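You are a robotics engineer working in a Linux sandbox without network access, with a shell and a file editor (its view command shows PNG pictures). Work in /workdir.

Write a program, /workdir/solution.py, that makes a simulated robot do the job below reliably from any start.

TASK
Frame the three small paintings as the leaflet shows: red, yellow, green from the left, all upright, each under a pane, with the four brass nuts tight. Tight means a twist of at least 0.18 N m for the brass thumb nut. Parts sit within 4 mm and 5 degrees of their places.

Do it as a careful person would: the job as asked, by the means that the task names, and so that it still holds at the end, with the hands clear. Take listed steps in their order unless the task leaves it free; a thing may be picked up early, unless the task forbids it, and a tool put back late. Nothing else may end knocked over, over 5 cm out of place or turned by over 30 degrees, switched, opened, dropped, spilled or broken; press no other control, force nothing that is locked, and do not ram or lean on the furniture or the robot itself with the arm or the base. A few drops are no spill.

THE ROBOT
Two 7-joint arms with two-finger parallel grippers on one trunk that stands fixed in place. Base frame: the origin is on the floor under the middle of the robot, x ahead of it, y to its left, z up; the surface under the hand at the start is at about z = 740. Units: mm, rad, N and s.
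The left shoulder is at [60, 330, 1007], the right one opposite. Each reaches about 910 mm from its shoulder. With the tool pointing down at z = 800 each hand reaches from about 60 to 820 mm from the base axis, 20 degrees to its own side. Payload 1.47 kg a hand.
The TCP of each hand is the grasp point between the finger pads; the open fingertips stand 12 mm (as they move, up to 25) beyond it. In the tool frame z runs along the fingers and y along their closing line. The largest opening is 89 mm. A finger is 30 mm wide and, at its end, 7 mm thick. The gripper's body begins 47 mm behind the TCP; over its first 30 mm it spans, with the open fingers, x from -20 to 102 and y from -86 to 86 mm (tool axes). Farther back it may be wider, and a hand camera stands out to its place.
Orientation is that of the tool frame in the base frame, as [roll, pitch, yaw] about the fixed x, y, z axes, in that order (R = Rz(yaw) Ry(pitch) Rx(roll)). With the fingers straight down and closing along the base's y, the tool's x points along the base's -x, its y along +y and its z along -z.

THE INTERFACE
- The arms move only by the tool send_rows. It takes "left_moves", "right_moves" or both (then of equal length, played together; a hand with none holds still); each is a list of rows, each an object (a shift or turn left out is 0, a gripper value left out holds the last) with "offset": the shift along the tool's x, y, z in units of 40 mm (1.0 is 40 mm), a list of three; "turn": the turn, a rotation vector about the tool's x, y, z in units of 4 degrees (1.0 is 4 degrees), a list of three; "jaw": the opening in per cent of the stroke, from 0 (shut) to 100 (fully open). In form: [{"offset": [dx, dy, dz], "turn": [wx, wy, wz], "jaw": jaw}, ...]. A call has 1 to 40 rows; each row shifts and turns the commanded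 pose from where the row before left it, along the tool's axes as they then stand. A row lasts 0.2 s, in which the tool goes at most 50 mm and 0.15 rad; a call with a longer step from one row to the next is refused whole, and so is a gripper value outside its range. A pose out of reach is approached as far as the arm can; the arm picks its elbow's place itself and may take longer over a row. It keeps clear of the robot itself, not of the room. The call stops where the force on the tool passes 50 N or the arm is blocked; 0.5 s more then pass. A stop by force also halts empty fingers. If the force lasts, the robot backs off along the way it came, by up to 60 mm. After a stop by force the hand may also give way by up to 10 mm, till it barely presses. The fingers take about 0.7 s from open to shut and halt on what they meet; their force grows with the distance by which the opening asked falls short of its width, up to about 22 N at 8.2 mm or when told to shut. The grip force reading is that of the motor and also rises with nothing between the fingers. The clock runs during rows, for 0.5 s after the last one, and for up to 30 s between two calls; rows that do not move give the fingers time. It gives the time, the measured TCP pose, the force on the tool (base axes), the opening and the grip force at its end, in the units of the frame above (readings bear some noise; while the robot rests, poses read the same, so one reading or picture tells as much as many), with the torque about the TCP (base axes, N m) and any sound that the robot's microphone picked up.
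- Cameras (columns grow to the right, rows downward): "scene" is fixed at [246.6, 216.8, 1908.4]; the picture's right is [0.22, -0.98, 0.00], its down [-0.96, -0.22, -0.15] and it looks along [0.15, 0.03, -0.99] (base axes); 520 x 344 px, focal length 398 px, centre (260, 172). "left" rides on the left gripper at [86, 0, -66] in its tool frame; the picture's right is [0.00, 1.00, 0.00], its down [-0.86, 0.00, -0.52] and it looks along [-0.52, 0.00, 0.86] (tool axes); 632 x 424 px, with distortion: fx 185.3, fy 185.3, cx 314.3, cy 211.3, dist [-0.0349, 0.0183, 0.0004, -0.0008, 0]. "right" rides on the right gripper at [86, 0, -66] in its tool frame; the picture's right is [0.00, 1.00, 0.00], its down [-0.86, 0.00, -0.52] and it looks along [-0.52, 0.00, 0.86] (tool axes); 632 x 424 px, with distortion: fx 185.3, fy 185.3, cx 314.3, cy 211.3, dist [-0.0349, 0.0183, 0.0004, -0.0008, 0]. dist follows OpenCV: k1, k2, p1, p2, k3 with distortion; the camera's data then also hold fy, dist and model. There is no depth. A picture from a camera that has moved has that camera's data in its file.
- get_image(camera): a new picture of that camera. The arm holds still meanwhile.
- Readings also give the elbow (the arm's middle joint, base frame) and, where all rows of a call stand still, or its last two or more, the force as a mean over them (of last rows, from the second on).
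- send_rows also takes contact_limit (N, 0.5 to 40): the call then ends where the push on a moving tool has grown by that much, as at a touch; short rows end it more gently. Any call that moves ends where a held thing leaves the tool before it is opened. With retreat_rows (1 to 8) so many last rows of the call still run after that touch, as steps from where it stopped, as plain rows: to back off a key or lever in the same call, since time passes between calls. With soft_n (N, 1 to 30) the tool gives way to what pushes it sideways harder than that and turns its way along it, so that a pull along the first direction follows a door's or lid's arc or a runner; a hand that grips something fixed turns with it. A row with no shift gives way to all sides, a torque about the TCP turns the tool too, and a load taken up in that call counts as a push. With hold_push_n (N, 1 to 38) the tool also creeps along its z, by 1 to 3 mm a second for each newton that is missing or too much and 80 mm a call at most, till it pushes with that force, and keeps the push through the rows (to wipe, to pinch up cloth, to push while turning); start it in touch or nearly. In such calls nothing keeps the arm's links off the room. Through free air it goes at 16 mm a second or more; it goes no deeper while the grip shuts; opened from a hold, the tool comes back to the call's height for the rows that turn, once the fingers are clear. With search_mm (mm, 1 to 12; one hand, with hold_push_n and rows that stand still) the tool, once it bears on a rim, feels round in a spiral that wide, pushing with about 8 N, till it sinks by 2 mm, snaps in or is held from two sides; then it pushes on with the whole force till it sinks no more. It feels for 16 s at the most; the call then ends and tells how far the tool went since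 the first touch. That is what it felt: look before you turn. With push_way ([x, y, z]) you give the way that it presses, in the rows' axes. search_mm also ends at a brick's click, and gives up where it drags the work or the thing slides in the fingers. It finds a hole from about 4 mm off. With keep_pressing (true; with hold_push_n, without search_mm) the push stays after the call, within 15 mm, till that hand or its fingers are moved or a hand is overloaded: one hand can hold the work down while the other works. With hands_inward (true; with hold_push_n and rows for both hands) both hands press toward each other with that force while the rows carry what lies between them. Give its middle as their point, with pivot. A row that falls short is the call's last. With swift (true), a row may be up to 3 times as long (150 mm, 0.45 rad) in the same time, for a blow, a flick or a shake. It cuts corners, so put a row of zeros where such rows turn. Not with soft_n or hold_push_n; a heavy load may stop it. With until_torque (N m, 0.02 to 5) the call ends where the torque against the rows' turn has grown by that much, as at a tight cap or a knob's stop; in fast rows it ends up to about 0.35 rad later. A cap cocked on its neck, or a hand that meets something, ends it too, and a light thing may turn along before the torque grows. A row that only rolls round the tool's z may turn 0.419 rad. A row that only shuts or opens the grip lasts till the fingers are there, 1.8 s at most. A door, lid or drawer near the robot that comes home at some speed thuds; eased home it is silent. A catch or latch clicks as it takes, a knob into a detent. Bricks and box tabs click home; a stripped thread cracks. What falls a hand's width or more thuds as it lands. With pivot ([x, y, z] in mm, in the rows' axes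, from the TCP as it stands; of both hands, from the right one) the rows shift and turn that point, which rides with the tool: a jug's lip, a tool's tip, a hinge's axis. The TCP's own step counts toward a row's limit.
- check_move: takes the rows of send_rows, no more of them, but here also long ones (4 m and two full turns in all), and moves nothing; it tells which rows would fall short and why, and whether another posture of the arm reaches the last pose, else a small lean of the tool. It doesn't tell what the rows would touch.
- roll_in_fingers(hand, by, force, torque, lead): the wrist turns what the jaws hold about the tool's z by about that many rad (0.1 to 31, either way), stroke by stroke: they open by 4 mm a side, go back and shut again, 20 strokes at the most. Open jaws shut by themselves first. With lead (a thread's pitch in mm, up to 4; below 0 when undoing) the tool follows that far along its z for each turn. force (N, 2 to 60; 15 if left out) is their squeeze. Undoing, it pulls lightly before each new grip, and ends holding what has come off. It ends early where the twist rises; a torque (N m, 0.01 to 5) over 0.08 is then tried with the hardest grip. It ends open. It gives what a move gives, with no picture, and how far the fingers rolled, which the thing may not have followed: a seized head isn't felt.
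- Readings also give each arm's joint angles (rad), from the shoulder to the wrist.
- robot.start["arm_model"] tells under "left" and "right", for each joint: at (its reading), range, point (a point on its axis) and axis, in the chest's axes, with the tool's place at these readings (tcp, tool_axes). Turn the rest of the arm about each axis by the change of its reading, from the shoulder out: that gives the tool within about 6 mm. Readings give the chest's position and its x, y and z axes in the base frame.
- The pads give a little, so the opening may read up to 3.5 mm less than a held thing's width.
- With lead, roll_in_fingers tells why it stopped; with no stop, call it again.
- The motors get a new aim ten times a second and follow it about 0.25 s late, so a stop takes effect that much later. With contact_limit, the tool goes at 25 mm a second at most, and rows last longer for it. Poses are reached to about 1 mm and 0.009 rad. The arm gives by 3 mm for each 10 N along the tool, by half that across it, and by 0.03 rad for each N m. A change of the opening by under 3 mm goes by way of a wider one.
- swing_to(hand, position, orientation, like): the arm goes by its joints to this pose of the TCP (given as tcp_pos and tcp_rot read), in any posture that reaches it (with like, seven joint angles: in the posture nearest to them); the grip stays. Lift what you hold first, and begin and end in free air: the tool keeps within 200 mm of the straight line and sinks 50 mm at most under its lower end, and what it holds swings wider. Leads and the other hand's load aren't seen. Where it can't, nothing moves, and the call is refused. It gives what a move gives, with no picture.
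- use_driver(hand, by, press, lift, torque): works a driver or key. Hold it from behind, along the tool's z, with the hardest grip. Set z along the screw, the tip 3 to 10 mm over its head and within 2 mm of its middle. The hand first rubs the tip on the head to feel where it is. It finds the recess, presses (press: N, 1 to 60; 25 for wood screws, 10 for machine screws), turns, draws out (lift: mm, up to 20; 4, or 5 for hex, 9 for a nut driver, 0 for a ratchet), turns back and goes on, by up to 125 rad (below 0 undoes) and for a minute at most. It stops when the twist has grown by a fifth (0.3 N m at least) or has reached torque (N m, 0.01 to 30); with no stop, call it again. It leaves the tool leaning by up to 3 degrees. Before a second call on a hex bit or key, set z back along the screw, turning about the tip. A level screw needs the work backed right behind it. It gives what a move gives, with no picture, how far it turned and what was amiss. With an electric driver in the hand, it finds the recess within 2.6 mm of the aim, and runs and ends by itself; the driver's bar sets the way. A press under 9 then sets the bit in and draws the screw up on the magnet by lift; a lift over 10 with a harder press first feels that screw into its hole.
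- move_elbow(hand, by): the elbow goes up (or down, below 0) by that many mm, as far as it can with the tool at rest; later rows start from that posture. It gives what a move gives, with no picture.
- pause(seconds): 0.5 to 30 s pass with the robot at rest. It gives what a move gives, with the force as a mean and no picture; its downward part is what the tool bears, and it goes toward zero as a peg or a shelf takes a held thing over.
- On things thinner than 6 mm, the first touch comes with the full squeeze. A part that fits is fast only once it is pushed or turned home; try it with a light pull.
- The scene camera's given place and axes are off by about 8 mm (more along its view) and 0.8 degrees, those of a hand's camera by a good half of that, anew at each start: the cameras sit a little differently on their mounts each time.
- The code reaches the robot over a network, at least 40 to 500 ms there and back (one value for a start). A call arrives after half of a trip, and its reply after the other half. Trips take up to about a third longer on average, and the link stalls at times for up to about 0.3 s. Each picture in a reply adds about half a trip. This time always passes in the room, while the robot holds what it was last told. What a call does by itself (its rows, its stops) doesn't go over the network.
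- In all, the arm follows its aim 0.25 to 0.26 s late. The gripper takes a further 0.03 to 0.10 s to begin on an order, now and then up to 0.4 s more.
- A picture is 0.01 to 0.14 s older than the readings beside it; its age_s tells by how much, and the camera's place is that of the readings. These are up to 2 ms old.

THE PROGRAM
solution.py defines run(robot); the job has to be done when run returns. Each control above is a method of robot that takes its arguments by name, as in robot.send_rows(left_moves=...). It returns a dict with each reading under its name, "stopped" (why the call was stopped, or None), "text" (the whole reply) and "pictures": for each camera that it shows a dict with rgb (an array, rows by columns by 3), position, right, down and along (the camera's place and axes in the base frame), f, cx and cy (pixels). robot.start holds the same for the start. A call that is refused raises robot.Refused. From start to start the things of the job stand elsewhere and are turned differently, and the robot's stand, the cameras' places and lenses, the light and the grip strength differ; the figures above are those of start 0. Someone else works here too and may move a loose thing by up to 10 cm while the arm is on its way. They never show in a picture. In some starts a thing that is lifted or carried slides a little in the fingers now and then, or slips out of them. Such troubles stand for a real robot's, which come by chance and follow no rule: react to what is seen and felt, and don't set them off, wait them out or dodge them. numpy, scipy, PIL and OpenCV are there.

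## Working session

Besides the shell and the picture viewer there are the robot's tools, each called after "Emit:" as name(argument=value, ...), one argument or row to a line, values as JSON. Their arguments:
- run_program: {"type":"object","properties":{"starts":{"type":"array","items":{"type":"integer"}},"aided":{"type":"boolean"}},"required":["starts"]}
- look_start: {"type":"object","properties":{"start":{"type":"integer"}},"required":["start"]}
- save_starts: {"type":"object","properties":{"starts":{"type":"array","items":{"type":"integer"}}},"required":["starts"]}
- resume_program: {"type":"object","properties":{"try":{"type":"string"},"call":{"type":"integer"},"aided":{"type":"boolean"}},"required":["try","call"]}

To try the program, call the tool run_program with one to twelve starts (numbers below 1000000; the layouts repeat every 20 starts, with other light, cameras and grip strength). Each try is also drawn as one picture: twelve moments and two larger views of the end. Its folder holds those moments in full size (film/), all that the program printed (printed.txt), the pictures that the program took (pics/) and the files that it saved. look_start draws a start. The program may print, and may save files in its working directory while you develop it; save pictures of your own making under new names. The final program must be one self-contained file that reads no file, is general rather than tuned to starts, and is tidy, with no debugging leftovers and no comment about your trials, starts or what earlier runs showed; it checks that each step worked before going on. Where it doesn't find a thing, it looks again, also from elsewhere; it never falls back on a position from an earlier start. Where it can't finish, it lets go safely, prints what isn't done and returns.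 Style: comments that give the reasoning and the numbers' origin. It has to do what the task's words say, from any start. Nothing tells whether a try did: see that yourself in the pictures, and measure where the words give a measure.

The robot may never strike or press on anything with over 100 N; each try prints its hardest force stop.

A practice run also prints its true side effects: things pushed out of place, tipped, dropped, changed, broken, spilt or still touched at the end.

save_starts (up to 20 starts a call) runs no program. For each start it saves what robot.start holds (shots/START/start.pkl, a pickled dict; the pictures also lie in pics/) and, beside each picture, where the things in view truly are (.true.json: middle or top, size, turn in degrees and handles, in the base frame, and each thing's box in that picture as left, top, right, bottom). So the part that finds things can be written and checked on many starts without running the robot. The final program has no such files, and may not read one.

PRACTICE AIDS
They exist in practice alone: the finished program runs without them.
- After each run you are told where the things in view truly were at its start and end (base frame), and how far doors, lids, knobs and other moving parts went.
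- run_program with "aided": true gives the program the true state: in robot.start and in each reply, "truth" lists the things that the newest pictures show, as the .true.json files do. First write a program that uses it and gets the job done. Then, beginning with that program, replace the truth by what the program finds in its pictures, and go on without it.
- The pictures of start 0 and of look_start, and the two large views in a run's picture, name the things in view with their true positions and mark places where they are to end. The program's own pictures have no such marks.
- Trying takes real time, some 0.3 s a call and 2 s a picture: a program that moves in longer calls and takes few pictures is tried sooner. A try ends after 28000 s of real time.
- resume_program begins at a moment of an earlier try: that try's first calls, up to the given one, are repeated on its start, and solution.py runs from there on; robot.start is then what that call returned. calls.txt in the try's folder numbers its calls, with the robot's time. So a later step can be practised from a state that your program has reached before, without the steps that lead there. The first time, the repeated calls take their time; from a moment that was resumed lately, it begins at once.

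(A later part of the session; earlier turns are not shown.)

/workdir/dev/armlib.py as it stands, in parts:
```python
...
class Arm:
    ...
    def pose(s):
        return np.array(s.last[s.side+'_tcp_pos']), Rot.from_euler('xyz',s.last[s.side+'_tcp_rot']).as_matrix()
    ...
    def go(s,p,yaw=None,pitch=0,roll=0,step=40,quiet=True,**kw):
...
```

```bash
cd /workdir; grep -v -E "^(left_|right_|chest|clock)" runs/006_start0/printed.txt | awk '/TRUE (acrylic pane \[59[56].0, -(121|208)|brass thumb nut \[(411|361|293)|short frame rail \[312|long frame rail \[415)/{next} {print}' | cut -c1-215 | head -130
```

```text
jaw 53 t 3.9 at [ 409.7  215.7 1039.4] err [ 0.1 -0.1  0.1] [-0.    0.    0.07] w 52.7 0.1 F [-0.07, 0.06, 0.13] [-0.01, 0.01, 0.0]  []
  exact 3 [ 0.   -0.65 -0.1 ] [ 0.5   0.05 -0.99]
go t 18.9 at [494.1 169.1 786.9] err [ 0.08 -0.38 -0.  ] [ 0.   -0.03 -0.14] w 52.7 0.0 F [-0.2, 0.7, 1.3] [0.0, -0.02, 0.0] stopped in row 8 (left hand): the force on the tool changed by as much as was asked; the c
pause t 19.9 at [494.1 169.1 786.9] err [ 0.08 -0.38 -0.  ] [ 0.   -0.03 -0.14] w 52.7 0.0 F [0.12, -0.07, 0.14] [-0.02, 0.0, 0.0]  []
tip z 764.7361039672458
== green painting
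jaw 62 t 26.1 at [491.2 -33.  849. ] err [ 0.  -0.1 -1. ] [0.03 0.23 0.07] w 62.0 0.1 F [0.02, 0.02, 0.22] [0.0, 0.02, -0.03]  []
  exact 3 [-0.1  -0.2  -0.77] [-0.1  1.2  0.7]
  exact 3 [-0.3   0.6  -0.97] [-0.1  0.1  0.9]
jaw 0 t 37.5 at [492.  -33.1 784.2] err [ 0.9  -0.3   3.97] [-0.03 -0.11  0.07] w 0.2 16.3 F [-1.05, 1.56, 6.27] [0.08, 0.05, -0.01]  []
go t 38.8 at [492.  -33.8 798.2] err [ 0.87 -0.97 -0.  ] [-0.26 -0.17  0.07] w 0.2 18.4 F [0.9, -0.2, -0.1] [0.07, 0.02, 0.0] stopped in row 3 (left hand): the held thing left the tool; the commanded pose is now the
   TRUE green painting [491.0, -30.0, 757.0] -90.0 0 [754.0, 760.0]
  exact 3 [-0.58 -0.37  0.03] [0.76 0.58 1.6 ]
   TRUE green painting [491.0, -30.0, 757.0] -90.0 0 [754.0, 760.0]
go t 50.0 at [576.7 177.  780.9] err [ 0.52  0.2  -1.03] [-0.4  -0.07  0.08] w 0.2 17.9 F [0.0, 0.0, 0.0] [-0.02, 0.02, 0.0]  []
pause t 51.1 at [576.7 177.  781.1] err [ 0.52  0.2  -0.83] [-0.4  -0.07  0.08] w 0.2 18.0 F [0.04, 0.02, 0.29] [0.01, -0.01, -0.03]  []
tip z 758.7697281952388
   TRUE green painting [491.0, -30.0, 757.0] -90.0 0 [754.0, 760.0]
jaw 56 t 52.4 at [575.2 177.4 779.8] err [-0.98  0.6  -2.13] [-0.4  -0.07  0.08] w 56.4 0.1 F [0.06, 0.27, -1.86] [-0.05, 0.04, 0.01]  []
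go t 53.6 at [575.9 177.6 830.4] err [-0.28  0.8  -1.53] [-0.4  -0.07  0.08] w 56.1 0.1 F [-0.4, -0.1, 0.5] [0.0, -0.01, 0.02]  []
   TRUE frame back [494.0, 169.0, 765.0] -175.0 0 [740.0, 790.0]
   TRUE green painting [491.0, -30.0, 757.0] -90.0 0 [754.0, 760.0]
== red painting
jaw 62 t 59.0 at [ 490.6 -119.8  849.6] err [ 0.15 -0.1  -0.4 ] [-0.32 -0.05 -0.1 ] w 62.2 0.0 F [-0.08, -0.1, 0.26] [-0.02, 0.0, 0.0]  []
  exact 3 [-0.55 -0.4   0.83] [-0.35  0.6   0.7 ]
  exact 3 [ 0.35 -0.4  -0.17] [-0.95  0.1   0.9 ]
jaw 0 t 70.6 at [ 490.1 -119.2  779.4] err [ 0.6   0.4  -0.83] [-0.32 -0.05 -0.1 ] w 51.9 22.3 F [0.03, -0.01, -0.15] [0.01, 0.03, -0.02]  []
   TRUE red painting [413.0, 163.0, 811.0] 5.0 1 [807.0, 814.0]
  exact 3 [ 0.18 -0.73 -0.37] [-0.96  0.32  2.1 ]
   TRUE red painting [412.0, 164.0, 773.0] 5.0 1 [769.0, 776.0]
go t 81.7 at [411.  163.2 790.2] err [-0.02  0.2   0.  ] [ 0.14 -0.31  0.14] w 51.9 21.3 F [0.0, 0.2, 0.6] [0.01, 0.01, -0.03] stopped in row 6 (left hand): the force on the tool changed by as much as was asked; the
pause t 82.8 at [411.1 163.2 790.2] err [0.08 0.2  0.  ] [ 0.14 -0.31  0.14] w 51.9 21.5 F [-0.02, 0.03, 0.06] [0.02, -0.01, -0.02]  []
tip z 767.8697281952388
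   TRUE red painting [411.0, 163.0, 768.0] 5.0 1 [765.0, 771.0]
jaw 56 t 84.2 at [411.1 163.2 790.2] err [0.08 0.2  0.  ] [ 0.13 -0.2   0.14] w 56.4 0.1 F [-0.13, -0.03, -0.15] [-0.02, 0.02, 0.03]  []
go t 85.4 at [410.1 162.6 840.8] err [-0.92 -0.4   0.6 ] [ 0.03 -0.32  0.26] w 56.4 0.0 F [-0.9, -0.7, -1.0] [-0.04, 0.02, 0.0]  []
   TRUE frame back [494.0, 169.0, 765.0] -175.0 0 [740.0, 790.0]
   TRUE red painting [412.0, 163.0, 764.0] 5.0 9 [754.0, 774.0]
== acrylic pane
jaw 62 t 90.7 at [595.6 -32.6 851.2] err [-0.5  1.2  1.2] [-0.03  0.    0.18] w 61.9 0.1 F [0.08, -0.02, -0.09] [0.04, 0.0, -0.01]  []
  exact 3 [0.5  0.2  0.23] [-0.3 -1.5 -2.4]
  exact 2 [0.   0.3  0.13] [-0.8  -0.7  -2.06]
jaw 0 t 100.3 at [596.3 -34.1 777.9] err [1.   0.4  2.13] [-0.03  0.    0.18] w 52.2 21.0 F [0.17, -0.2, -0.04] [0.04, -0.03, -0.03]  []
   TRUE acrylic pane [576.0, 178.0, 812.0] 5.0 1 [809.0, 815.0]
  exact 3 [1.42 0.53 1.13] [-1.44 -1.42 -1.2 ]
   TRUE acrylic pane [574.0, 176.0, 770.0] 5.0 1 [767.0, 773.0]
go t 111.7 at [574.5 175.5 788.8] err [0.52 0.7  0.  ] [-0.04 -0.27 -0.14] w 52.2 22.1 F [0.2, 0.1, 0.1] [0.02, 0.08, -0.02] stopped in row 7 (left hand): the force on the tool changed by as much as was asked; the c
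pause t 112.8 at [574.5 175.5 788.8] err [0.52 0.7  0.  ] [-0.09 -0.33 -0.03] w 52.2 21.5 F [0.11, 0.06, 0.73] [-0.03, 0.01, 0.01]  []
tip z 766.4697281952388
   TRUE acrylic pane [575.0, 176.0, 767.0] 5.0 1 [765.0, 770.0]
jaw 56 t 114.0 at [575.2 175.3 788.7] err [ 1.22  0.5  -0.1 ] [-0.09 -0.33 -0.03] w 56.2 0.1 F [-0.06, -0.12, 0.15] [0.01, 0.02, -0.02]  []
go t 115.2 at [574.7 176.5 839.3] err [0.72 1.7  0.5 ] [-0.09 -0.33 -0.03] w 56.2 0.0 F [-0.2, 0.2, 0.9] [0.02, 0.02, -0.03]  []
   TRUE frame back [494.0, 169.0, 765.0] -175.0 0 [740.0, 790.0]
   TRUE acrylic pane [576.0, 175.0, 756.0] 5.0 0 [754.0, 758.0]
== window mount
jaw 46 t 122.9 at [524.1 447.4 849.5] err [-1.05  0.38 -0.5 ] [-0.17 -0.1  -0.13] w 45.9 0.1 F [-0.09, 0.01, -0.24] [0.05, 0.0, 0.04]  []
  exact 3 [ 0.15 -0.18 -0.7 ] [-0.64 -0.85  1.61]
  exact 3 [-0.55  0.12 -0.8 ] [-0.74  0.05  0.91]
jaw 0 t 134.5 at [524.7 446.8 778.2] err [ 0.29 -0.27 -0.01] [-0.11 -0.1  -0.13] w 35.9 22.1 F [-0.01, -0.08, 0.24] [0.05, -0.06, -0.02]  []
   TRUE window mount [494.0, 172.0, 811.0] 5.0 0 [808.0, 814.0]
  exact 3 [0.36 0.54 0.4 ] [-0.32 -1.39 -0.59]
   TRUE window mount [494.0, 169.0, 794.0] 5.0 0 [792.0, 797.0]
go t 150.0 at [535.  171.7 789. ] err [0.76 0.25 0.  ] [-0.11 -0.1   0.06] w 35.9 21.4 F [0.7, 0.7, 0.7] [0.04, -0.01, 0.02] stopped in row 31 (left hand): the force on the tool changed by as much as was asked; the 
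pause t 151.1 at [535.  171.7 789. ] err [0.76 0.25 0.  ] [-0.11 -0.1   0.06] w 35.9 21.8 F [0.1, -0.09, 0.11] [0.05, -0.06, -0.07]  []
tip z 764.6995607053318
   TRUE window mount [494.0, 168.0, 767.0] 5.0 0 [765.0, 769.0]
jaw 40 t 152.7 at [535.  171.7 788.9] err [ 0.76  0.25 -0.1 ] [-0.16 -0.11  0.06] w 40.2 0.0 F [0.31, 0.25, -0.03] [0.01, 0.0, 0.0]  []
go t 153.8 at [534.2 171.8 838.6] err [-0.04  0.35 -0.4 ] [-0.16 -0.11  0.06] w 40.2 0.0 F [-0.9, -0.2, 0.5] [-0.01, 0.02, -0.05]  []
   TRUE frame back [494.0, 169.0, 765.0] -175.0 0 [740.0, 790.0]
   TRUE window mount [494.0, 168.0, 767.0] 5.0 0 [765.0, 769.0]
== short frame rail
jaw 34 t 159.1 at [ 397.9 -286.7  849.7] err [ 1.7  1.9 -0.3] [-0.19 -0.41  0.12] w 34.6 0.0 F [-0.04, 0.03, -0.11] [0.0, 0.0, 0.0]  []
  exact 3 [-0.1   0.6   0.17] [-0.7  -1.2  -0.67]
  exact 3 [ 0.    0.3  -0.53] [-0.9  -0.8  -0.67]
jaw 0 t 170.2 at [ 396.2 -289.   768.5] err [0.9 0.4 1.2] [-0.19 -0.41  0.12] w 23.9 21.7 F [0.14, -0.01, 0.14] [0.01, -0.03, -0.03]  []
   TRUE short frame rail [361.0, 160.0, 800.0] 94.0 1 [792.0, 808.0]
  exact 3 [-0.55 -0.24 -0.63] [-0.64 -1.22  0.73]
   TRUE short frame rail [362.0, 158.0, 801.0] 94.0 1 [794.0, 809.0]
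go t 186.5 at [360.9 158.2 797.7] err [0.38 0.96 0.  ] [-0.21 -0.22 -0.26] w 23.9 21.8 F [-0.8, -0.2, -0.3] [0.0, -0.01, 0.0] stopped in row 28 (left hand): the force on the tool changed by as much as was asked; the
pause t 187.6 at [360.9 158.2 797.6] err [ 0.38  0.96 -0.1 ] [-0.21 -0.22 -0.26] w 23.9 22.2 F [-0.21, 0.27, -0.16] [-0.01, -0.01, 0.03]  []
tip z 772.6272819882678
   TRUE short frame rail [361.0, 158.0, 776.0] 94.0 0 [769.0, 784.0]
jaw 28 t 188.8 at [361.  158.1 797.7] err [0.48 0.86 0.  ] [-0.21 -0.22 -0.26] w 28.0 0.1 F [0.18, 0.11, -0.08] [-0.01, 0.01, -0.01]  []
go t 189.9 at [361.8 157.8 847.8] err [1.28 0.56 0.1 ] [-0.21 -0.22 -0.26] w 28.0 0.0 F [-1.1, -0.3, -0.7] [-0.01, 0.0, 0.01]  []
   TRUE frame back [494.0, 169.0, 765.0] -175.0 0 [740.0, 790.0]
   TRUE short frame rail [361.0, 158.0, 776.0] 94.0 0 [769.0, 783.0]
== long frame rail
jaw 34 t 196.8 at [469.4 679.5 847.6] err [-0.6  0.5 -2.4] [-0.37 -0.3   0.23] w 34.0 0.0 F [-0.03, 0.32, -0.08] [0.02, -0.01, 0.01]  []
  exact 3 [ 0.    0.3  -0.33] [-0.2  -1.    1.93]
  exact 3 [-0.1   0.5   0.27] [-0.5  -0.6   1.93]
jaw 0 t 208.2 at [470.1 678.9 767.9] err [ 0.6  0.5 -2. ] [-0.42 -0.3   0.18] w 24.0 22.0 F [-0.13, 0.04, -0.14] [0.01, 0.0, 0.01]  []
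   TRUE long frame rail [487.0, 228.0, 801.0] 4.0 0 [793.0, 809.0]
  exact 3 [ 0.34  0.24 -0.23] [ 0.03 -0.07  0.63]
   TRUE long frame rail [488.0, 229.0, 801.0] 4.0 0 [794.0, 809.0]
go t 224.6 at [488.9 229.3 796.4] err [0.13 0.12 0.  ] [-0.08 -0.18 -0.16] w 24.0 22.2 F [0.5, 0.0, 0.6] [-0.02, -0.07, -0.05] stopped in row 28 (left hand): the force on the tool changed by as much as was asked; th
pause t 225.7 at [489.  229.3 796.4] err [0.23 0.12 0.  ] [-0.08 -0.18 -0.16] w 24.0 22.2 F [-0.31, 0.04, 0.09] [0.0, -0.08, 0.02]  []
tip z 771.4272819882677
   TRUE long frame rail [489.0, 229.0, 776.0] 5.0 0 [769.0, 783.0]
jaw 28 t 227.2 at [489.  229.2 796.4] err [0.23 0.02 0.  ] [-0.08 -0.18 -0.16] w 27.8 0.1 F [-0.05, 0.03, 0.19] [0.01, 0.01, 0.0]  []
go t 228.4 at [488.4 230.2 847.2] err [-0.37  1.02  0.8 ] [-0.08 -0.18 -0.16] w 27.8 0.1 F [-0.8, 0.6, -0.3] [-0.02, 0.02, -0.01]  []
   TRUE frame back [494.0, 169.0, 765.0] -175.0 0 [740.0, 790.0]
   TRUE long frame rail [489.0, 229.0, 776.0] 5.0 0 [769.0, 783.0]
== brass thumb nut
jaw 35 t 233.0 at [ 401.2 -144.3  850.1] err [0.2 0.7 0.1] [-0.14 -0.11  0.01] w 35.4 0.0 F [-0.23, -0.04, 0.36] [0.0, 0.04, -0.01]  []
  exact 3 [-0.5   0.2  -0.06] [ 0.3  -0.4  -1.06]
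  exact 3 [-0.3  -0.6   0.04] [-0.2  -0.1  -1.16]
jaw 0 t 243.9 at [ 401.2 -144.5  773.9] err [0.4  0.6  1.12] [-0.14 -0.11  0.01] w 25.9 22.3 F [-0.41, -0.12, -0.07] [-0.02, -0.01, 0.0]  []
   TRUE brass thumb nut [354.0, 219.0, 807.0] -78.0 1 [800.0, 815.0]
  exact 3 [ 0.3   0.65 -0.16] [-0.11 -1.24  0.74]
   TRUE brass thumb nut [356.0, 217.0, 801.0] -78.0 1 [794.0, 808.0]
go t 255.2 at [355.7 217.9 816.4] err [-0.39  0.88  0.  ] [-0.14 -0.11  0.01] w 25.9 21.8 F [-0.3, 0.2, 0.2] [0.0, 0.03, 0.01] stopped in row 7 (left hand): the force on the tool changed by as much as was asked; the
pause t 256.3 at [355.7 217.9 816.4] err [-0.39  0.88  0.  ] [-0.14 -0.11  0.01] w 25.9 22.1 F [0.3, 0.18, -0.03] [-0.03, 0.02, -0.01]  []
   TRUE brass thumb nut [356.0, 218.0, 796.0] -79.0 0 [789.0, 803.0]
fingers rolled: 12.008
strokes: 5
   TRUE frame back [493.0, 169.0, 765.0] -175.0 0 [740.0, 790.0]
   TRUE brass thumb nut [356.0, 218.0, 794.0] -47.0 0 [787.0, 801.0]
fingers rolled: 12.008
strokes: 5
   TRUE frame back [493.0, 169.0, 765.0] -175.0 0 [740.0, 790.0]
   TRUE brass thumb nut [356.0, 218.0, 792.0] -15.0 0 [785.0, 799.0]
```

```bash
cd /workdir
cat dev/armlib.py > solution.py; cat >> solution.py <<'E'
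def run(robot):
    L=Arm(robot,'left')
    def rep(tag):
        q,R=L.pose(); print(tag,L.cp-P,'err',q-L.cp,np.degrees(Rot.from_matrix(R@L.cR.T).as_rotvec()),L.last['left_joint angles'])
    P=np.array([500,170,850.])
    L.go(P,200); rep('long')
    for k in range(6): L.go(P+[0,0,.01*(k+1)]); rep('tiny')
    for k in range(12): L.go(P+[.25*(k+1),0,0]); rep('x')
    for k in range(8): L.go(P+[2*(k%2),0,0]); rep('bf')
    for k in range(10): L.go(P-[0,0,k+1]); rep('z')
    for k in range(8): L.go(P-[0,0,10*(k%2)],step=2,contact_limit=3); rep('guard')
    for k in range(8): L.go(P-[0,0,10*(k%2)],step=2); rep('slow')
    for k in range(8): L.go(P-[0,0,10*(k%2)]); rep('fast')
    for k in range(4): L.go(P-[0,0,10*(k%2)],step=.5); rep('crawl')
    for k in range(4): L.go(P-[0,0,10*(k%2)],step=2,soft_n=5); rep('soft')
E
```

```text
(no output)
```

Emit:
run_program(
  starts=[0],
  aided=true,
)

```text
start 0: the program ran to its end; ended at 91 s after 69 calls; force stops 0; side effects: none; picture: runs/007_start0/film.png
truly, at the start (base frame, mm): frame back middle [494.0, 169.0, 765.0], turned -175.0 degrees; red painting middle [490.0, -120.0, 757.0], turned -91.0 degrees; acrylic pane middle [596.0, -34.0, 756.0], turned -91.0 degrees; yellow painting middle [490.0, -207.0, 757.0], turned -91.0 degrees; acrylic pane middle [595.0, -121.0, 756.0], turned -91.0 degrees; green painting middle [491.0, -33.0, 757.0], turned -91.0 degrees; acrylic pane middle [595.0, -208.0, 756.0], turned -91.0 degrees; window mount middle [484.0, 445.0, 756.0], turned 3.0 degrees; short frame rail middle [312.0, -13.0, 753.0], turned 97.0 degrees; long frame rail middle [470.0, 679.0, 747.0], turned 2.0 degrees; short frame rail middle [396.0, -289.0, 747.0], turned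 2.0 degrees; long frame rail middle [415.0, 582.0, 760.0], turned 6.0 degrees; brass thumb nut middle [401.0, -145.0, 753.0], turned -78.0 degrees; brass thumb nut middle [411.0, -226.0, 753.0], turned 89.0 degrees; brass thumb nut middle [361.0, -204.0, 753.0], turned -68.0 degrees; brass thumb nut middle [293.0, -302.0, 747.0], turned 44.0 degrees
truly, at the end (base frame, mm): frame back middle [494.0, 169.0, 765.0], turned -175.0 degrees; red painting middle [490.0, -120.0, 757.0], turned -91.0 degrees; acrylic pane middle [596.0, -34.0, 756.0], turned -91.0 degrees; yellow painting middle [490.0, -207.0, 757.0], turned -91.0 degrees; acrylic pane middle [595.0, -121.0, 756.0], turned -91.0 degrees; green painting middle [491.0, -33.0, 757.0], turned -91.0 degrees; acrylic pane middle [595.0, -208.0, 756.0], turned -91.0 degrees; window mount middle [484.0, 445.0, 756.0], turned 3.0 degrees; short frame rail middle [312.0, -13.0, 753.0], turned 97.0 degrees; long frame rail middle [470.0, 679.0, 747.0], turned 2.0 degrees; short frame rail middle [396.0, -289.0, 747.0], turned 2.0 degrees; long frame rail middle [415.0, 582.0, 760.0], turned 6.0 degrees; brass thumb nut middle [401.0, -145.0, 753.0], turned -78.0 degrees; brass thumb nut middle [411.0, -226.0, 753.0], turned 89.0 degrees; brass thumb nut middle [361.0, -204.0, 753.0], turned -68.0 degrees; brass thumb nut middle [293.0, -302.0, 747.0], turned 44.0 degrees
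] [ 0.05  0.14 -0.  ] [0.424, 0.178, -0.075, 2.217, 0.019, 0.749, 0.684]
slow [0. 0. 0.] err [-0.3 -0.5  0.7] [ 0.09  0.03 -0.  ] [0.424, 0.157, -0.075, 2.211, 0.016, 0.777, 0.688]
slow [  0.   0. -10.] err [-0.2 -0.7  0.4] [ 0.05  0.14 -0.  ] [0.422, 0.176, -0.073, 2.218, 0.019, 0.749, 0.686]
slow [0. 0. 0.] err [-0.4 -0.4  1. ] [ 0.09  0.03 -0.  ] [0.422, 0.155, -0.073, 2.211, 0.016, 0.777, 0.688]
slow [  0.   0. -10.] err [-0.4 -0.5  1.7] [ 0.05  0.14 -0.  ] [0.422, 0.175, -0.073, 2.218, 0.017, 0.752, 0.686]
slow [0. 0. 0.] err [-0.8 -0.7  0.4] [ 0.05  0.14 -0.  ] [0.422, 0.155, -0.073, 2.213, 0.016, 0.775, 0.688]
slow [  0.   0. -10.] err [ 0.3 -0.4  0. ] [ 0.05  0.14 -0.  ] [0.421, 0.18, -0.072, 2.217, 0.019, 0.749, 0.686]
fast [0. 0. 0.] err [ 0.3 -0.1  0.3] [ 0.05  0.14 -0.  ] [0.421, 0.159, -0.072, 2.21, 0.016, 0.775, 0.688]
fast [  0.   0. -10.] err [0.4 0.6 0.6] [ 0.05  0.14 -0.  ] [0.419, 0.178, -0.072, 2.217, 0.019, 0.749, 0.684]
fast [0. 0. 0.] err [-0.4 -0.4  1.2] [ 0.09  0.03 -0.  ] [0.419, 0.155, -0.072, 2.21, 0.016, 0.777, 0.688]
fast [  0.   0. -10.] err [0.1 0.1 0.8] [ 0.05  0.14 -0.  ] [0.417, 0.176, -0.07, 2.217, 0.017, 0.75, 0.686]
fast [0. 0. 0.] err [0.5 0.4 0.9] [ 0.09  0.03 -0.  ] [0.417, 0.159, -0.072, 2.208, 0.016, 0.777, 0.686]
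fast [  0.   0. -10.] err [ 0.1 -1.6  1.3] [ 0.05  0.14 -0.  ] [0.419, 0.178, -0.068, 2.215, 0.017, 0.752, 0.688]
fast [0. 0. 0.] err [-0.7 -1.3  1. ] [ 0.09  0.03 -0.  ] [0.419, 0.157, -0.068, 2.21, 0.014, 0.777, 0.689]
fast [  0.   0. -10.] err [ 0.  -0.4  1.9] [ 0.05  0.14 -0.  ] [0.417, 0.175, -0.068, 2.217, 0.017, 0.752, 0.686]
crawl [0. 0. 0.] err [-0.8 -0.4  0.1] [ 0.05  0.14 -0.  ] [0.417, 0.157, -0.068, 2.211, 0.014, 0.775, 0.689]
crawl [  0.   0. -10.] err [-0.4 -0.7  0.2] [ 0.05  0.14 -0.  ] [0.417, 0.178, -0.066, 2.218, 0.017, 0.749, 0.688]
crawl [0. 0. 0.] err [-0.5 -0.7  0.5] [ 0.05  0.14 -0.  ] [0.415, 0.157, -0.066, 2.211, 0.014, 0.775, 0.689]
crawl [  0.   0. -10.] err [ 0.6 -0.7  1.4] [ 0.05  0.14 -0.  ] [0.415, 0.178, -0.066, 2.215, 0.017, 0.752, 0.686]
soft [0. 0. 0.] err [ 0.  -0.5  0.8] [ 0.09  0.03 -0.  ] [0.414, 0.157, -0.066, 2.21, 0.014, 0.777, 0.688]
soft [  0.   0. -10.] err [ 0.5 -0.1  0.7] [ 0.05  0.14 -0.  ] [0.414, 0.178, -0.065, 2.215, 0.017, 0.75, 0.686]
soft [0. 0. 0.] err [ 0.3 -0.5  1.2] [ 0.09  0.03 -0.  ] [0.414, 0.157, -0.065, 2.21, 0.014, 0.777, 0.689]
soft [  0.   0. -10.] err [ 0.  -0.7  0.7] [ 0.05  0.14 -0.  ] [0.412, 0.178, -0.063, 2.217, 0.016, 0.75, 0.688]
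```

```bash
cd /workdir; cat runs/007_start0/printed.txt | sed 's/  */ /g' | head -48
```

```text
long [0. 0. 0.] err [ 0.7 -0.3 0.4] [0.05 0.14 0.23] [0.431, 0.161, -0.084, 2.206, 0.019, 0.777, 0.688]
tiny [0. 0. 0.01] err [ 0.4 -0.4 0.39] [ 0.05 0.14 -0. ] [0.431, 0.161, -0.082, 2.208, 0.019, 0.777, 0.686]
tiny [0. 0. 0.02] err [ 0.4 -0.4 0.38] [ 0.05 0.14 -0. ] [0.431, 0.161, -0.082, 2.208, 0.019, 0.777, 0.686]
tiny [0. 0. 0.03] err [ 0.4 -0.3 0.37] [ 0.05 0.14 -0. ] [0.431, 0.161, -0.082, 2.208, 0.019, 0.777, 0.686]
tiny [0. 0. 0.04] err [ 0.4 -0.4 0.36] [ 0.05 0.14 -0. ] [0.431, 0.161, -0.082, 2.208, 0.019, 0.777, 0.686]
tiny [0. 0. 0.05] err [ 0.4 -0.4 0.35] [ 0.05 0.14 -0. ] [0.431, 0.161, -0.082, 2.208, 0.019, 0.777, 0.686]
tiny [0. 0. 0.06] err [ 0.4 -0.4 0.34] [ 0.05 0.14 -0. ] [0.431, 0.161, -0.082, 2.208, 0.019, 0.777, 0.686]
x [0.25 0. 0. ] err [ 0.15 -0.4 0.4 ] [ 0.05 0.14 -0. ] [0.431, 0.161, -0.082, 2.208, 0.019, 0.777, 0.686]
x [0.5 0. 0. ] err [-0.1 -0.5 1.4] [ 0.05 0.14 -0. ] [0.431, 0.157, -0.082, 2.208, 0.017, 0.778, 0.686]
x [0.75 0. 0. ] err [-0.45 -0.5 1.3 ] [ 0.05 0.14 -0. ] [0.431, 0.159, -0.082, 2.208, 0.017, 0.778, 0.686]
x [1. 0. 0.] err [ 0.4 -0.2 0.3] [ 0.05 0.14 -0. ] [0.429, 0.162, -0.084, 2.204, 0.019, 0.777, 0.684]
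x [1.25 0. 0. ] err [ 0.05 -0.3 0.4 ] [ 0.05 0.14 -0. ] [0.431, 0.162, -0.084, 2.204, 0.019, 0.777, 0.684]
x [1.5 0. 0. ] err [-0.2 -0.3 0.4] [ 0.05 0.14 -0. ] [0.431, 0.162, -0.084, 2.204, 0.019, 0.777, 0.684]
x [1.75 0. 0. ] err [-0.45 -0.3 0.4 ] [ 0.05 0.14 -0. ] [0.431, 0.162, -0.084, 2.204, 0.019, 0.777, 0.684]
x [2. 0. 0.] err [-0.8 -0.3 1.2] [ 0.05 0.14 -0. ] [0.431, 0.161, -0.084, 2.204, 0.019, 0.778, 0.684]
x [2.25 0. 0. ] err [-0.95 -0.3 1.2 ] [ 0.05 0.14 -0. ] [0.429, 0.161, -0.084, 2.204, 0.019, 0.78, 0.684]
x [2.5 0. 0. ] err [-0.2 0.1 1.3] [ 0.05 0.14 -0. ] [0.429, 0.162, -0.084, 2.201, 0.019, 0.78, 0.682]
x [2.75 0. 0. ] err [-0.45 0. 1.3 ] [ 0.05 0.14 -0. ] [0.429, 0.162, -0.084, 2.201, 0.019, 0.78, 0.682]
x [3. 0. 0.] err [ 0.1 -1.2 0.1] [ 0.05 0.14 -0. ] [0.429, 0.168, -0.082, 2.197, 0.019, 0.778, 0.684]
bf [0. 0. 0.] err [ 0. -1.6 1.3] [ 0.09 0.03 -0. ] [0.433, 0.157, -0.082, 2.208, 0.017, 0.778, 0.688]
bf [2. 0. 0.] err [-0.1 -0.9 1.1] [ 0.05 0.14 -0. ] [0.429, 0.164, -0.082, 2.201, 0.019, 0.78, 0.684]
bf [0. 0. 0.] err [-0.5 -1.2 0.9] [ 0.05 0.14 -0. ] [0.433, 0.157, -0.082, 2.21, 0.017, 0.777, 0.688]
bf [2. 0. 0.] err [-0.4 -0.7 0.8] [ 0.05 0.14 -0. ] [0.429, 0.162, -0.082, 2.203, 0.019, 0.78, 0.686]
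bf [0. 0. 0.] err [-0.1 -1. 0.8] [ 0.05 0.14 -0. ] [0.431, 0.159, -0.082, 2.208, 0.017, 0.778, 0.688]
bf [2. 0. 0.] err [-0.5 -0.9 1.1] [ 0.05 0.14 -0. ] [0.429, 0.162, -0.082, 2.203, 0.019, 0.78, 0.686]
bf [0. 0. 0.] err [-0.2 -1. 1. ] [ 0.05 0.14 -0. ] [0.431, 0.159, -0.082, 2.208, 0.017, 0.778, 0.688]
bf [2. 0. 0.] err [-0.6 -0.7 -0.1] [ 0.05 0.14 -0. ] [0.429, 0.164, -0.082, 2.204, 0.019, 0.777, 0.686]
z [ 0. 0. -1.] err [-0.8 -0.2 -0.1] [ 0.05 0.14 -0. ] [0.429, 0.159, -0.082, 2.213, 0.017, 0.771, 0.686]
z [ 0. 0. -2.] err [-0.5 -0.3 -0.4] [ 0.05 0.14 -0. ] [0.429, 0.162, -0.082, 2.213, 0.019, 0.77, 0.686]
z [ 0. 0. -3.] err [-0.2 -0.4 0.7] [ 0.05 0.14 -0. ] [0.429, 0.162, -0.082, 2.213, 0.019, 0.768, 0.686]
z [ 0. 0. -4.] err [ 0. -1.3 0.9] [ 0.05 0.14 -0. ] [0.431, 0.166, -0.08, 2.211, 0.019, 0.766, 0.688]
z [ 0. 0. -5.] err [-0.2 -1.5 0.8] [ 0.05 0.14 -0. ] [0.431, 0.168, -0.08, 2.213, 0.019, 0.764, 0.688]
z [ 0. 0. -6.] err [-0.2 -1.3 0.8] [ 0.05 0.14 -0. ] [0.431, 0.169, -0.08, 2.213, 0.019, 0.761, 0.688]
z [ 0. 0. -7.] err [-0.4 -1.3 0.6] [ 0.05 0.14 -0. ] [0.431, 0.173, -0.08, 2.215, 0.019, 0.757, 0.686]
z [ 0. 0. -8.] err [-0.5 -1.1 0.5] [ 0.05 0.14 -0. ] [0.431, 0.175, -0.08, 2.217, 0.019, 0.754, 0.686]
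z [ 0. 0. -9.] err [-0.5 -1.1 1.5] [ 0.05 0.14 -0. ] [0.431, 0.175, -0.08, 2.217, 0.019, 0.754, 0.686]
z [ 0. 0. -10.] err [-0.3 -1.4 1.6] [ 0.05 0.14 -0. ] [0.429, 0.176, -0.08, 2.217, 0.021, 0.752, 0.686]
guard [0. 0. 0.] err [-0.5 -0.7 1.5] [ 0.09 0.03 -0. ] [0.429, 0.155, -0.08, 2.211, 0.017, 0.777, 0.688]
guard [ 0. 0. -10.] err [-0.1 -1.7 1.1] [ 0.05 0.14 -0. ] [0.429, 0.178, -0.079, 2.217, 0.019, 0.75, 0.688]
guard [0. 0. 0.] err [-0.2 -1. 0.8] [ 0.09 0.03 -0. ] [0.429, 0.159, -0.079, 2.21, 0.017, 0.777, 0.688]
guard [ 0. 0. -10.] err [-0.4 -1.3 0.3] [ 0.05 0.14 -0. ] [0.428, 0.178, -0.077, 2.217, 0.019, 0.749, 0.686]
guard [0. 0. 0.] err [-0.2 -0.8 1. ] [ 0.09 0.03 -0. ] [0.428, 0.157, -0.079, 2.21, 0.017, 0.777, 0.688]
guard [ 0. 0. -10.] err [-0.2 -0.8 1.1] [ 0.05 0.14 -0. ] [0.426, 0.176, -0.077, 2.217, 0.019, 0.75, 0.686]
guard [0. 0. 0.] err [-0.4 -0.6 0.9] [ 0.09 0.03 -0. ] [0.426, 0.155, -0.077, 2.211, 0.016, 0.777, 0.688]
guard [ 0. 0. -10.] err [-0.2 -1. 1.1] [ 0.05 0.14 -0. ] [0.426, 0.176, -0.075, 2.217, 0.019, 0.75, 0.686]
slow [0. 0. 0.] err [ 1. -0.7 1.5] [ 0.09 0.03 -0. ] [0.424, 0.159, -0.077, 2.206, 0.017, 0.778, 0.686]
slow [ 0. 0. -10.] err [ 0.5 -0.6 0.5] [ 0.05 0.14 -0. ] [0.424, 0.178, -0.075, 2.217, 0.019, 0.749, 0.684]
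slow [0. 0. 0.] err [-0.3 -0.5 0.7] [ 0.09 0.03 -0. ] [0.424, 0.157, -0.075, 2.211, 0.016, 0.777, 0.688]
```

```bash
cd /workdir; ls; ls dev view runs; cat dev/armlib.py; cat dev/cam0.py; cat dev/lay.py
```

```text
dev
pics
runs
shots
solution.py
start0
view
dev:
armlib.py
cal0.pkl
cam0.py
geo1.py
geo2.py
geo3.py
geo4.py
lay.py
tile.py

runs:
002_start1
003_start0
004_start0
005_start0
006_start0
007_start0

view:
back0.png
back1.png
back2.png
back3.png
leaf0.png
leaf1.png
leaf2.png
leaf3.png
long0.png
long1.png
mount0.png
nuts0.png
nuts1.png
paint0.png
pane0.png
short0.png
t.png
t2.png
tile0.png
tile1.png
tile2.png
tile3.png
import numpy as np, pickle
from scipy.spatial.transform import Rotation as Rot
np.set_printoptions(precision=2,suppress=True,linewidth=200)
def down(yaw_deg=0, pitch=0, roll=0):
    return (Rot.from_euler('z',yaw_deg,degrees=True)*Rot.from_euler('y',pitch,degrees=True)*Rot.from_euler('x',roll,degrees=True)*Rot.from_euler('xyz',[np.pi,0,np.pi])).as_matrix()
def tip(w): return 12.1+np.sqrt(55**2-(35.465-(88.7-w)/2)**2)-42.039
class Arm:
    def __init__(s,robot,side):
        s.r=robot; s.side=side; s.last=robot.start
        s.cp,s.cR=s.pose(); s.a=np.array([np.degrees(np.arctan2(-s.cR[1,0],-s.cR[0,0])),0,0])
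        if s.a[0]<-5 and side=='left': s.a[0]+=360
        if s.a[0]>5 and side=='right': s.a[0]-=360
    def pose(s):
        return np.array(s.last[s.side+'_tcp_pos']), Rot.from_euler('xyz',s.last[s.side+'_tcp_rot']).as_matrix()
    def rep(s,tag):
        q,R=s.pose(); l=s.last
        print(tag,'t',l['clock'],'at',q,'err',q-s.cp,np.degrees(Rot.from_matrix(R@s.cR.T).as_rotvec()),'w',l[s.side+'_width'],l[s.side+'_gripper_force'],'F',l.get(s.side+'_mean force',l[s.side+'_wrist_force']),l[s.side+'_torque'],(l['stopped'] or '')[:110],[x for x in l['text'].split('\n') if 'sound' in x or 'hear' in x])
    def go(s,p,yaw=None,pitch=0,roll=0,step=40,quiet=True,**kw):
        p=np.array(p,float); p0=s.cp; a0=s.a; a1=np.array([yaw,pitch,roll],float) if yaw is not None else s.a
        n=int(max(1,np.ceil(np.linalg.norm(p-p0)/step),np.ceil(np.linalg.norm(a1-a0)/7)))
        rows=[]; Rc=s.cR
        for i in range(n):
            Rn=down(*(a0+(a1-a0)*(i+1)/n))
            rows.append({'offset':list(Rc.T@(p-p0)/n/40),'turn':list(np.degrees(Rot.from_matrix(Rc.T@Rn).as_rotvec())/4)}); Rc=Rn
        for i in range(0,len(rows),40):
            s.last=s.r.send_rows(**{s.side+'_moves':rows[i:i+40]},**kw)
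        s.cp,s.cR,s.a=p,Rc,a1
        if s.last['stopped']:
            u=(p-p0)/np.linalg.norm(p-p0); s.cp=p0+u*((s.pose()[0]-p0)@u)
        if not quiet or s.last['stopped']: s.rep('go')
    def exact(s,p,yaw=None,pitch=0,roll=0):
        s.go(p,yaw,pitch,roll); p=np.array(p,float)
        for k in range(4):
            e=p-s.pose()[0]
            if np.linalg.norm(e)<.35: break
            s.go(p+[0,0,.01*(k+1)] if k==0 else s.cp+e)
        print('  exact',k,p-s.pose()[0],s.cp-p)
    def jaw(s,w):
        s.last=s.r.send_rows(**{s.side+'_moves':[{'jaw':w/88.7*100}]}); s.rep('jaw %.0f'%w)
    def pause(s,t=.5):
        s.last=s.r.pause(seconds=t); s.rep('pause')
    def pic(s,name,show=()):
        r=s.r.get_image(camera=s.side); SH[name]=r['pictures'][s.side]
        for t in r.get('truth',[]):
            if t['name'] in show: print('   TRUE',t['name'],t['centre'],t['yaw'],t['tilt'],t['foot_top_z'])
        pickle.dump(SH,open('shots.pkl','wb'))
SH={}
import numpy as np, cv2, pickle
from scipy.spatial.transform import Rotation as Rot
from scipy.optimize import least_squares
np.set_printoptions(precision=3,suppress=True,linewidth=160)
def campose(p,d=np.zeros(6)):
    R=np.array([p['right'],p['down'],p['along']]).T
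    u,_,vt=np.linalg.svd(R); R=u@vt
    return R@Rot.from_rotvec(d[:3]).as_matrix(), np.array(p['position'])+R@d[3:6]
def proj(p,X,d=np.zeros(6)):
    R,t=campose(p,d); Y=(X-t)@R
    x,y=Y[...,0]/Y[...,2],Y[...,1]/Y[...,2]; k1,k2,p1,p2,k3=p['dist']
    r2=x*x+y*y; g=1+k1*r2+k2*r2*r2
    xd=x*g+2*p1*x*y+p2*(r2+2*x*x); yd=y*g+p1*(r2+2*y*y)+2*p2*x*y
    f=p['f']+(d[6] if len(d)>6 else 0)
    return np.stack([f*xd+p['cx']+(d[7] if len(d)>7 else 0),f*yd+p['cy']+(d[8] if len(d)>7 else 0)],-1)
def rectify(p,c,yaw,z,w,h,s=4,d=np.zeros(6)):
    xs=(np.arange(int(w*s))+.5)/s-w/2; ys=-((np.arange(int(h*s))+.5)/s-h/2)
    X,Y=np.meshgrid(xs,ys); cs,sn=np.cos(yaw),np.sin(yaw)
    P=np.stack([c[0]+cs*X-sn*Y,c[1]+sn*X+cs*Y,X*0+z],-1)
    uv=proj(p,P,d).astype(np.float32)
    return cv2.remap(p['rgb'],uv[...,0],uv[...,1],cv2.INTER_CUBIC)
import sys,json; sys.path.insert(0,'dev')
from cam0 import *
def truth(s):
    th={}
    for c in ['scene','left','right']:
        for t in json.load(open(f'shots/{s}/pics/000_{c}.true.json'))['things']: th[(t['name'],tuple(t['centre']))]=t
    return list(th.values())
if __name__=='__main__':
  ims=[]
  for s in range(20):
    d=pickle.load(open(f'shots/{s}/start.pkl','rb')); T=truth(s)
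    f=[t for t in T if t['name']=='frame back'][0]; R=Rot.from_euler('z',f['yaw'],degrees=True).as_matrix()[:2,:2]; c=np.array(f['centre'][:2])
    dist=lambda p:(int(np.hypot(p[0]-60,p[1]-330)),int(np.hypot(p[0]-60,p[1]+330)))
    print(s,'studs',[dist(c+R@[a*133,b*60]) for a in(-1,1) for b in(-1,1)],'pockets',[dist(c+R@[a*82,0]) for a in(-1,0,1)])
    im=rectify(d['pictures']['left'],[600,130],-np.pi/2,740,900,760,.42)
    cv2.putText(im,str(s),(3,15),0,.6,(255,0,0),2)
    for x in range(300,1000,100): cv2.line(im,(0,int((980-x)*.42)),(10,int((980-x)*.42)),(255,0,0))
    ims.append(im)
  cv2.imwrite('view/t.png',np.vstack([np.hstack(ims[i*5:i*5+5]) for i in range(4)])[:,:,::-1])
```

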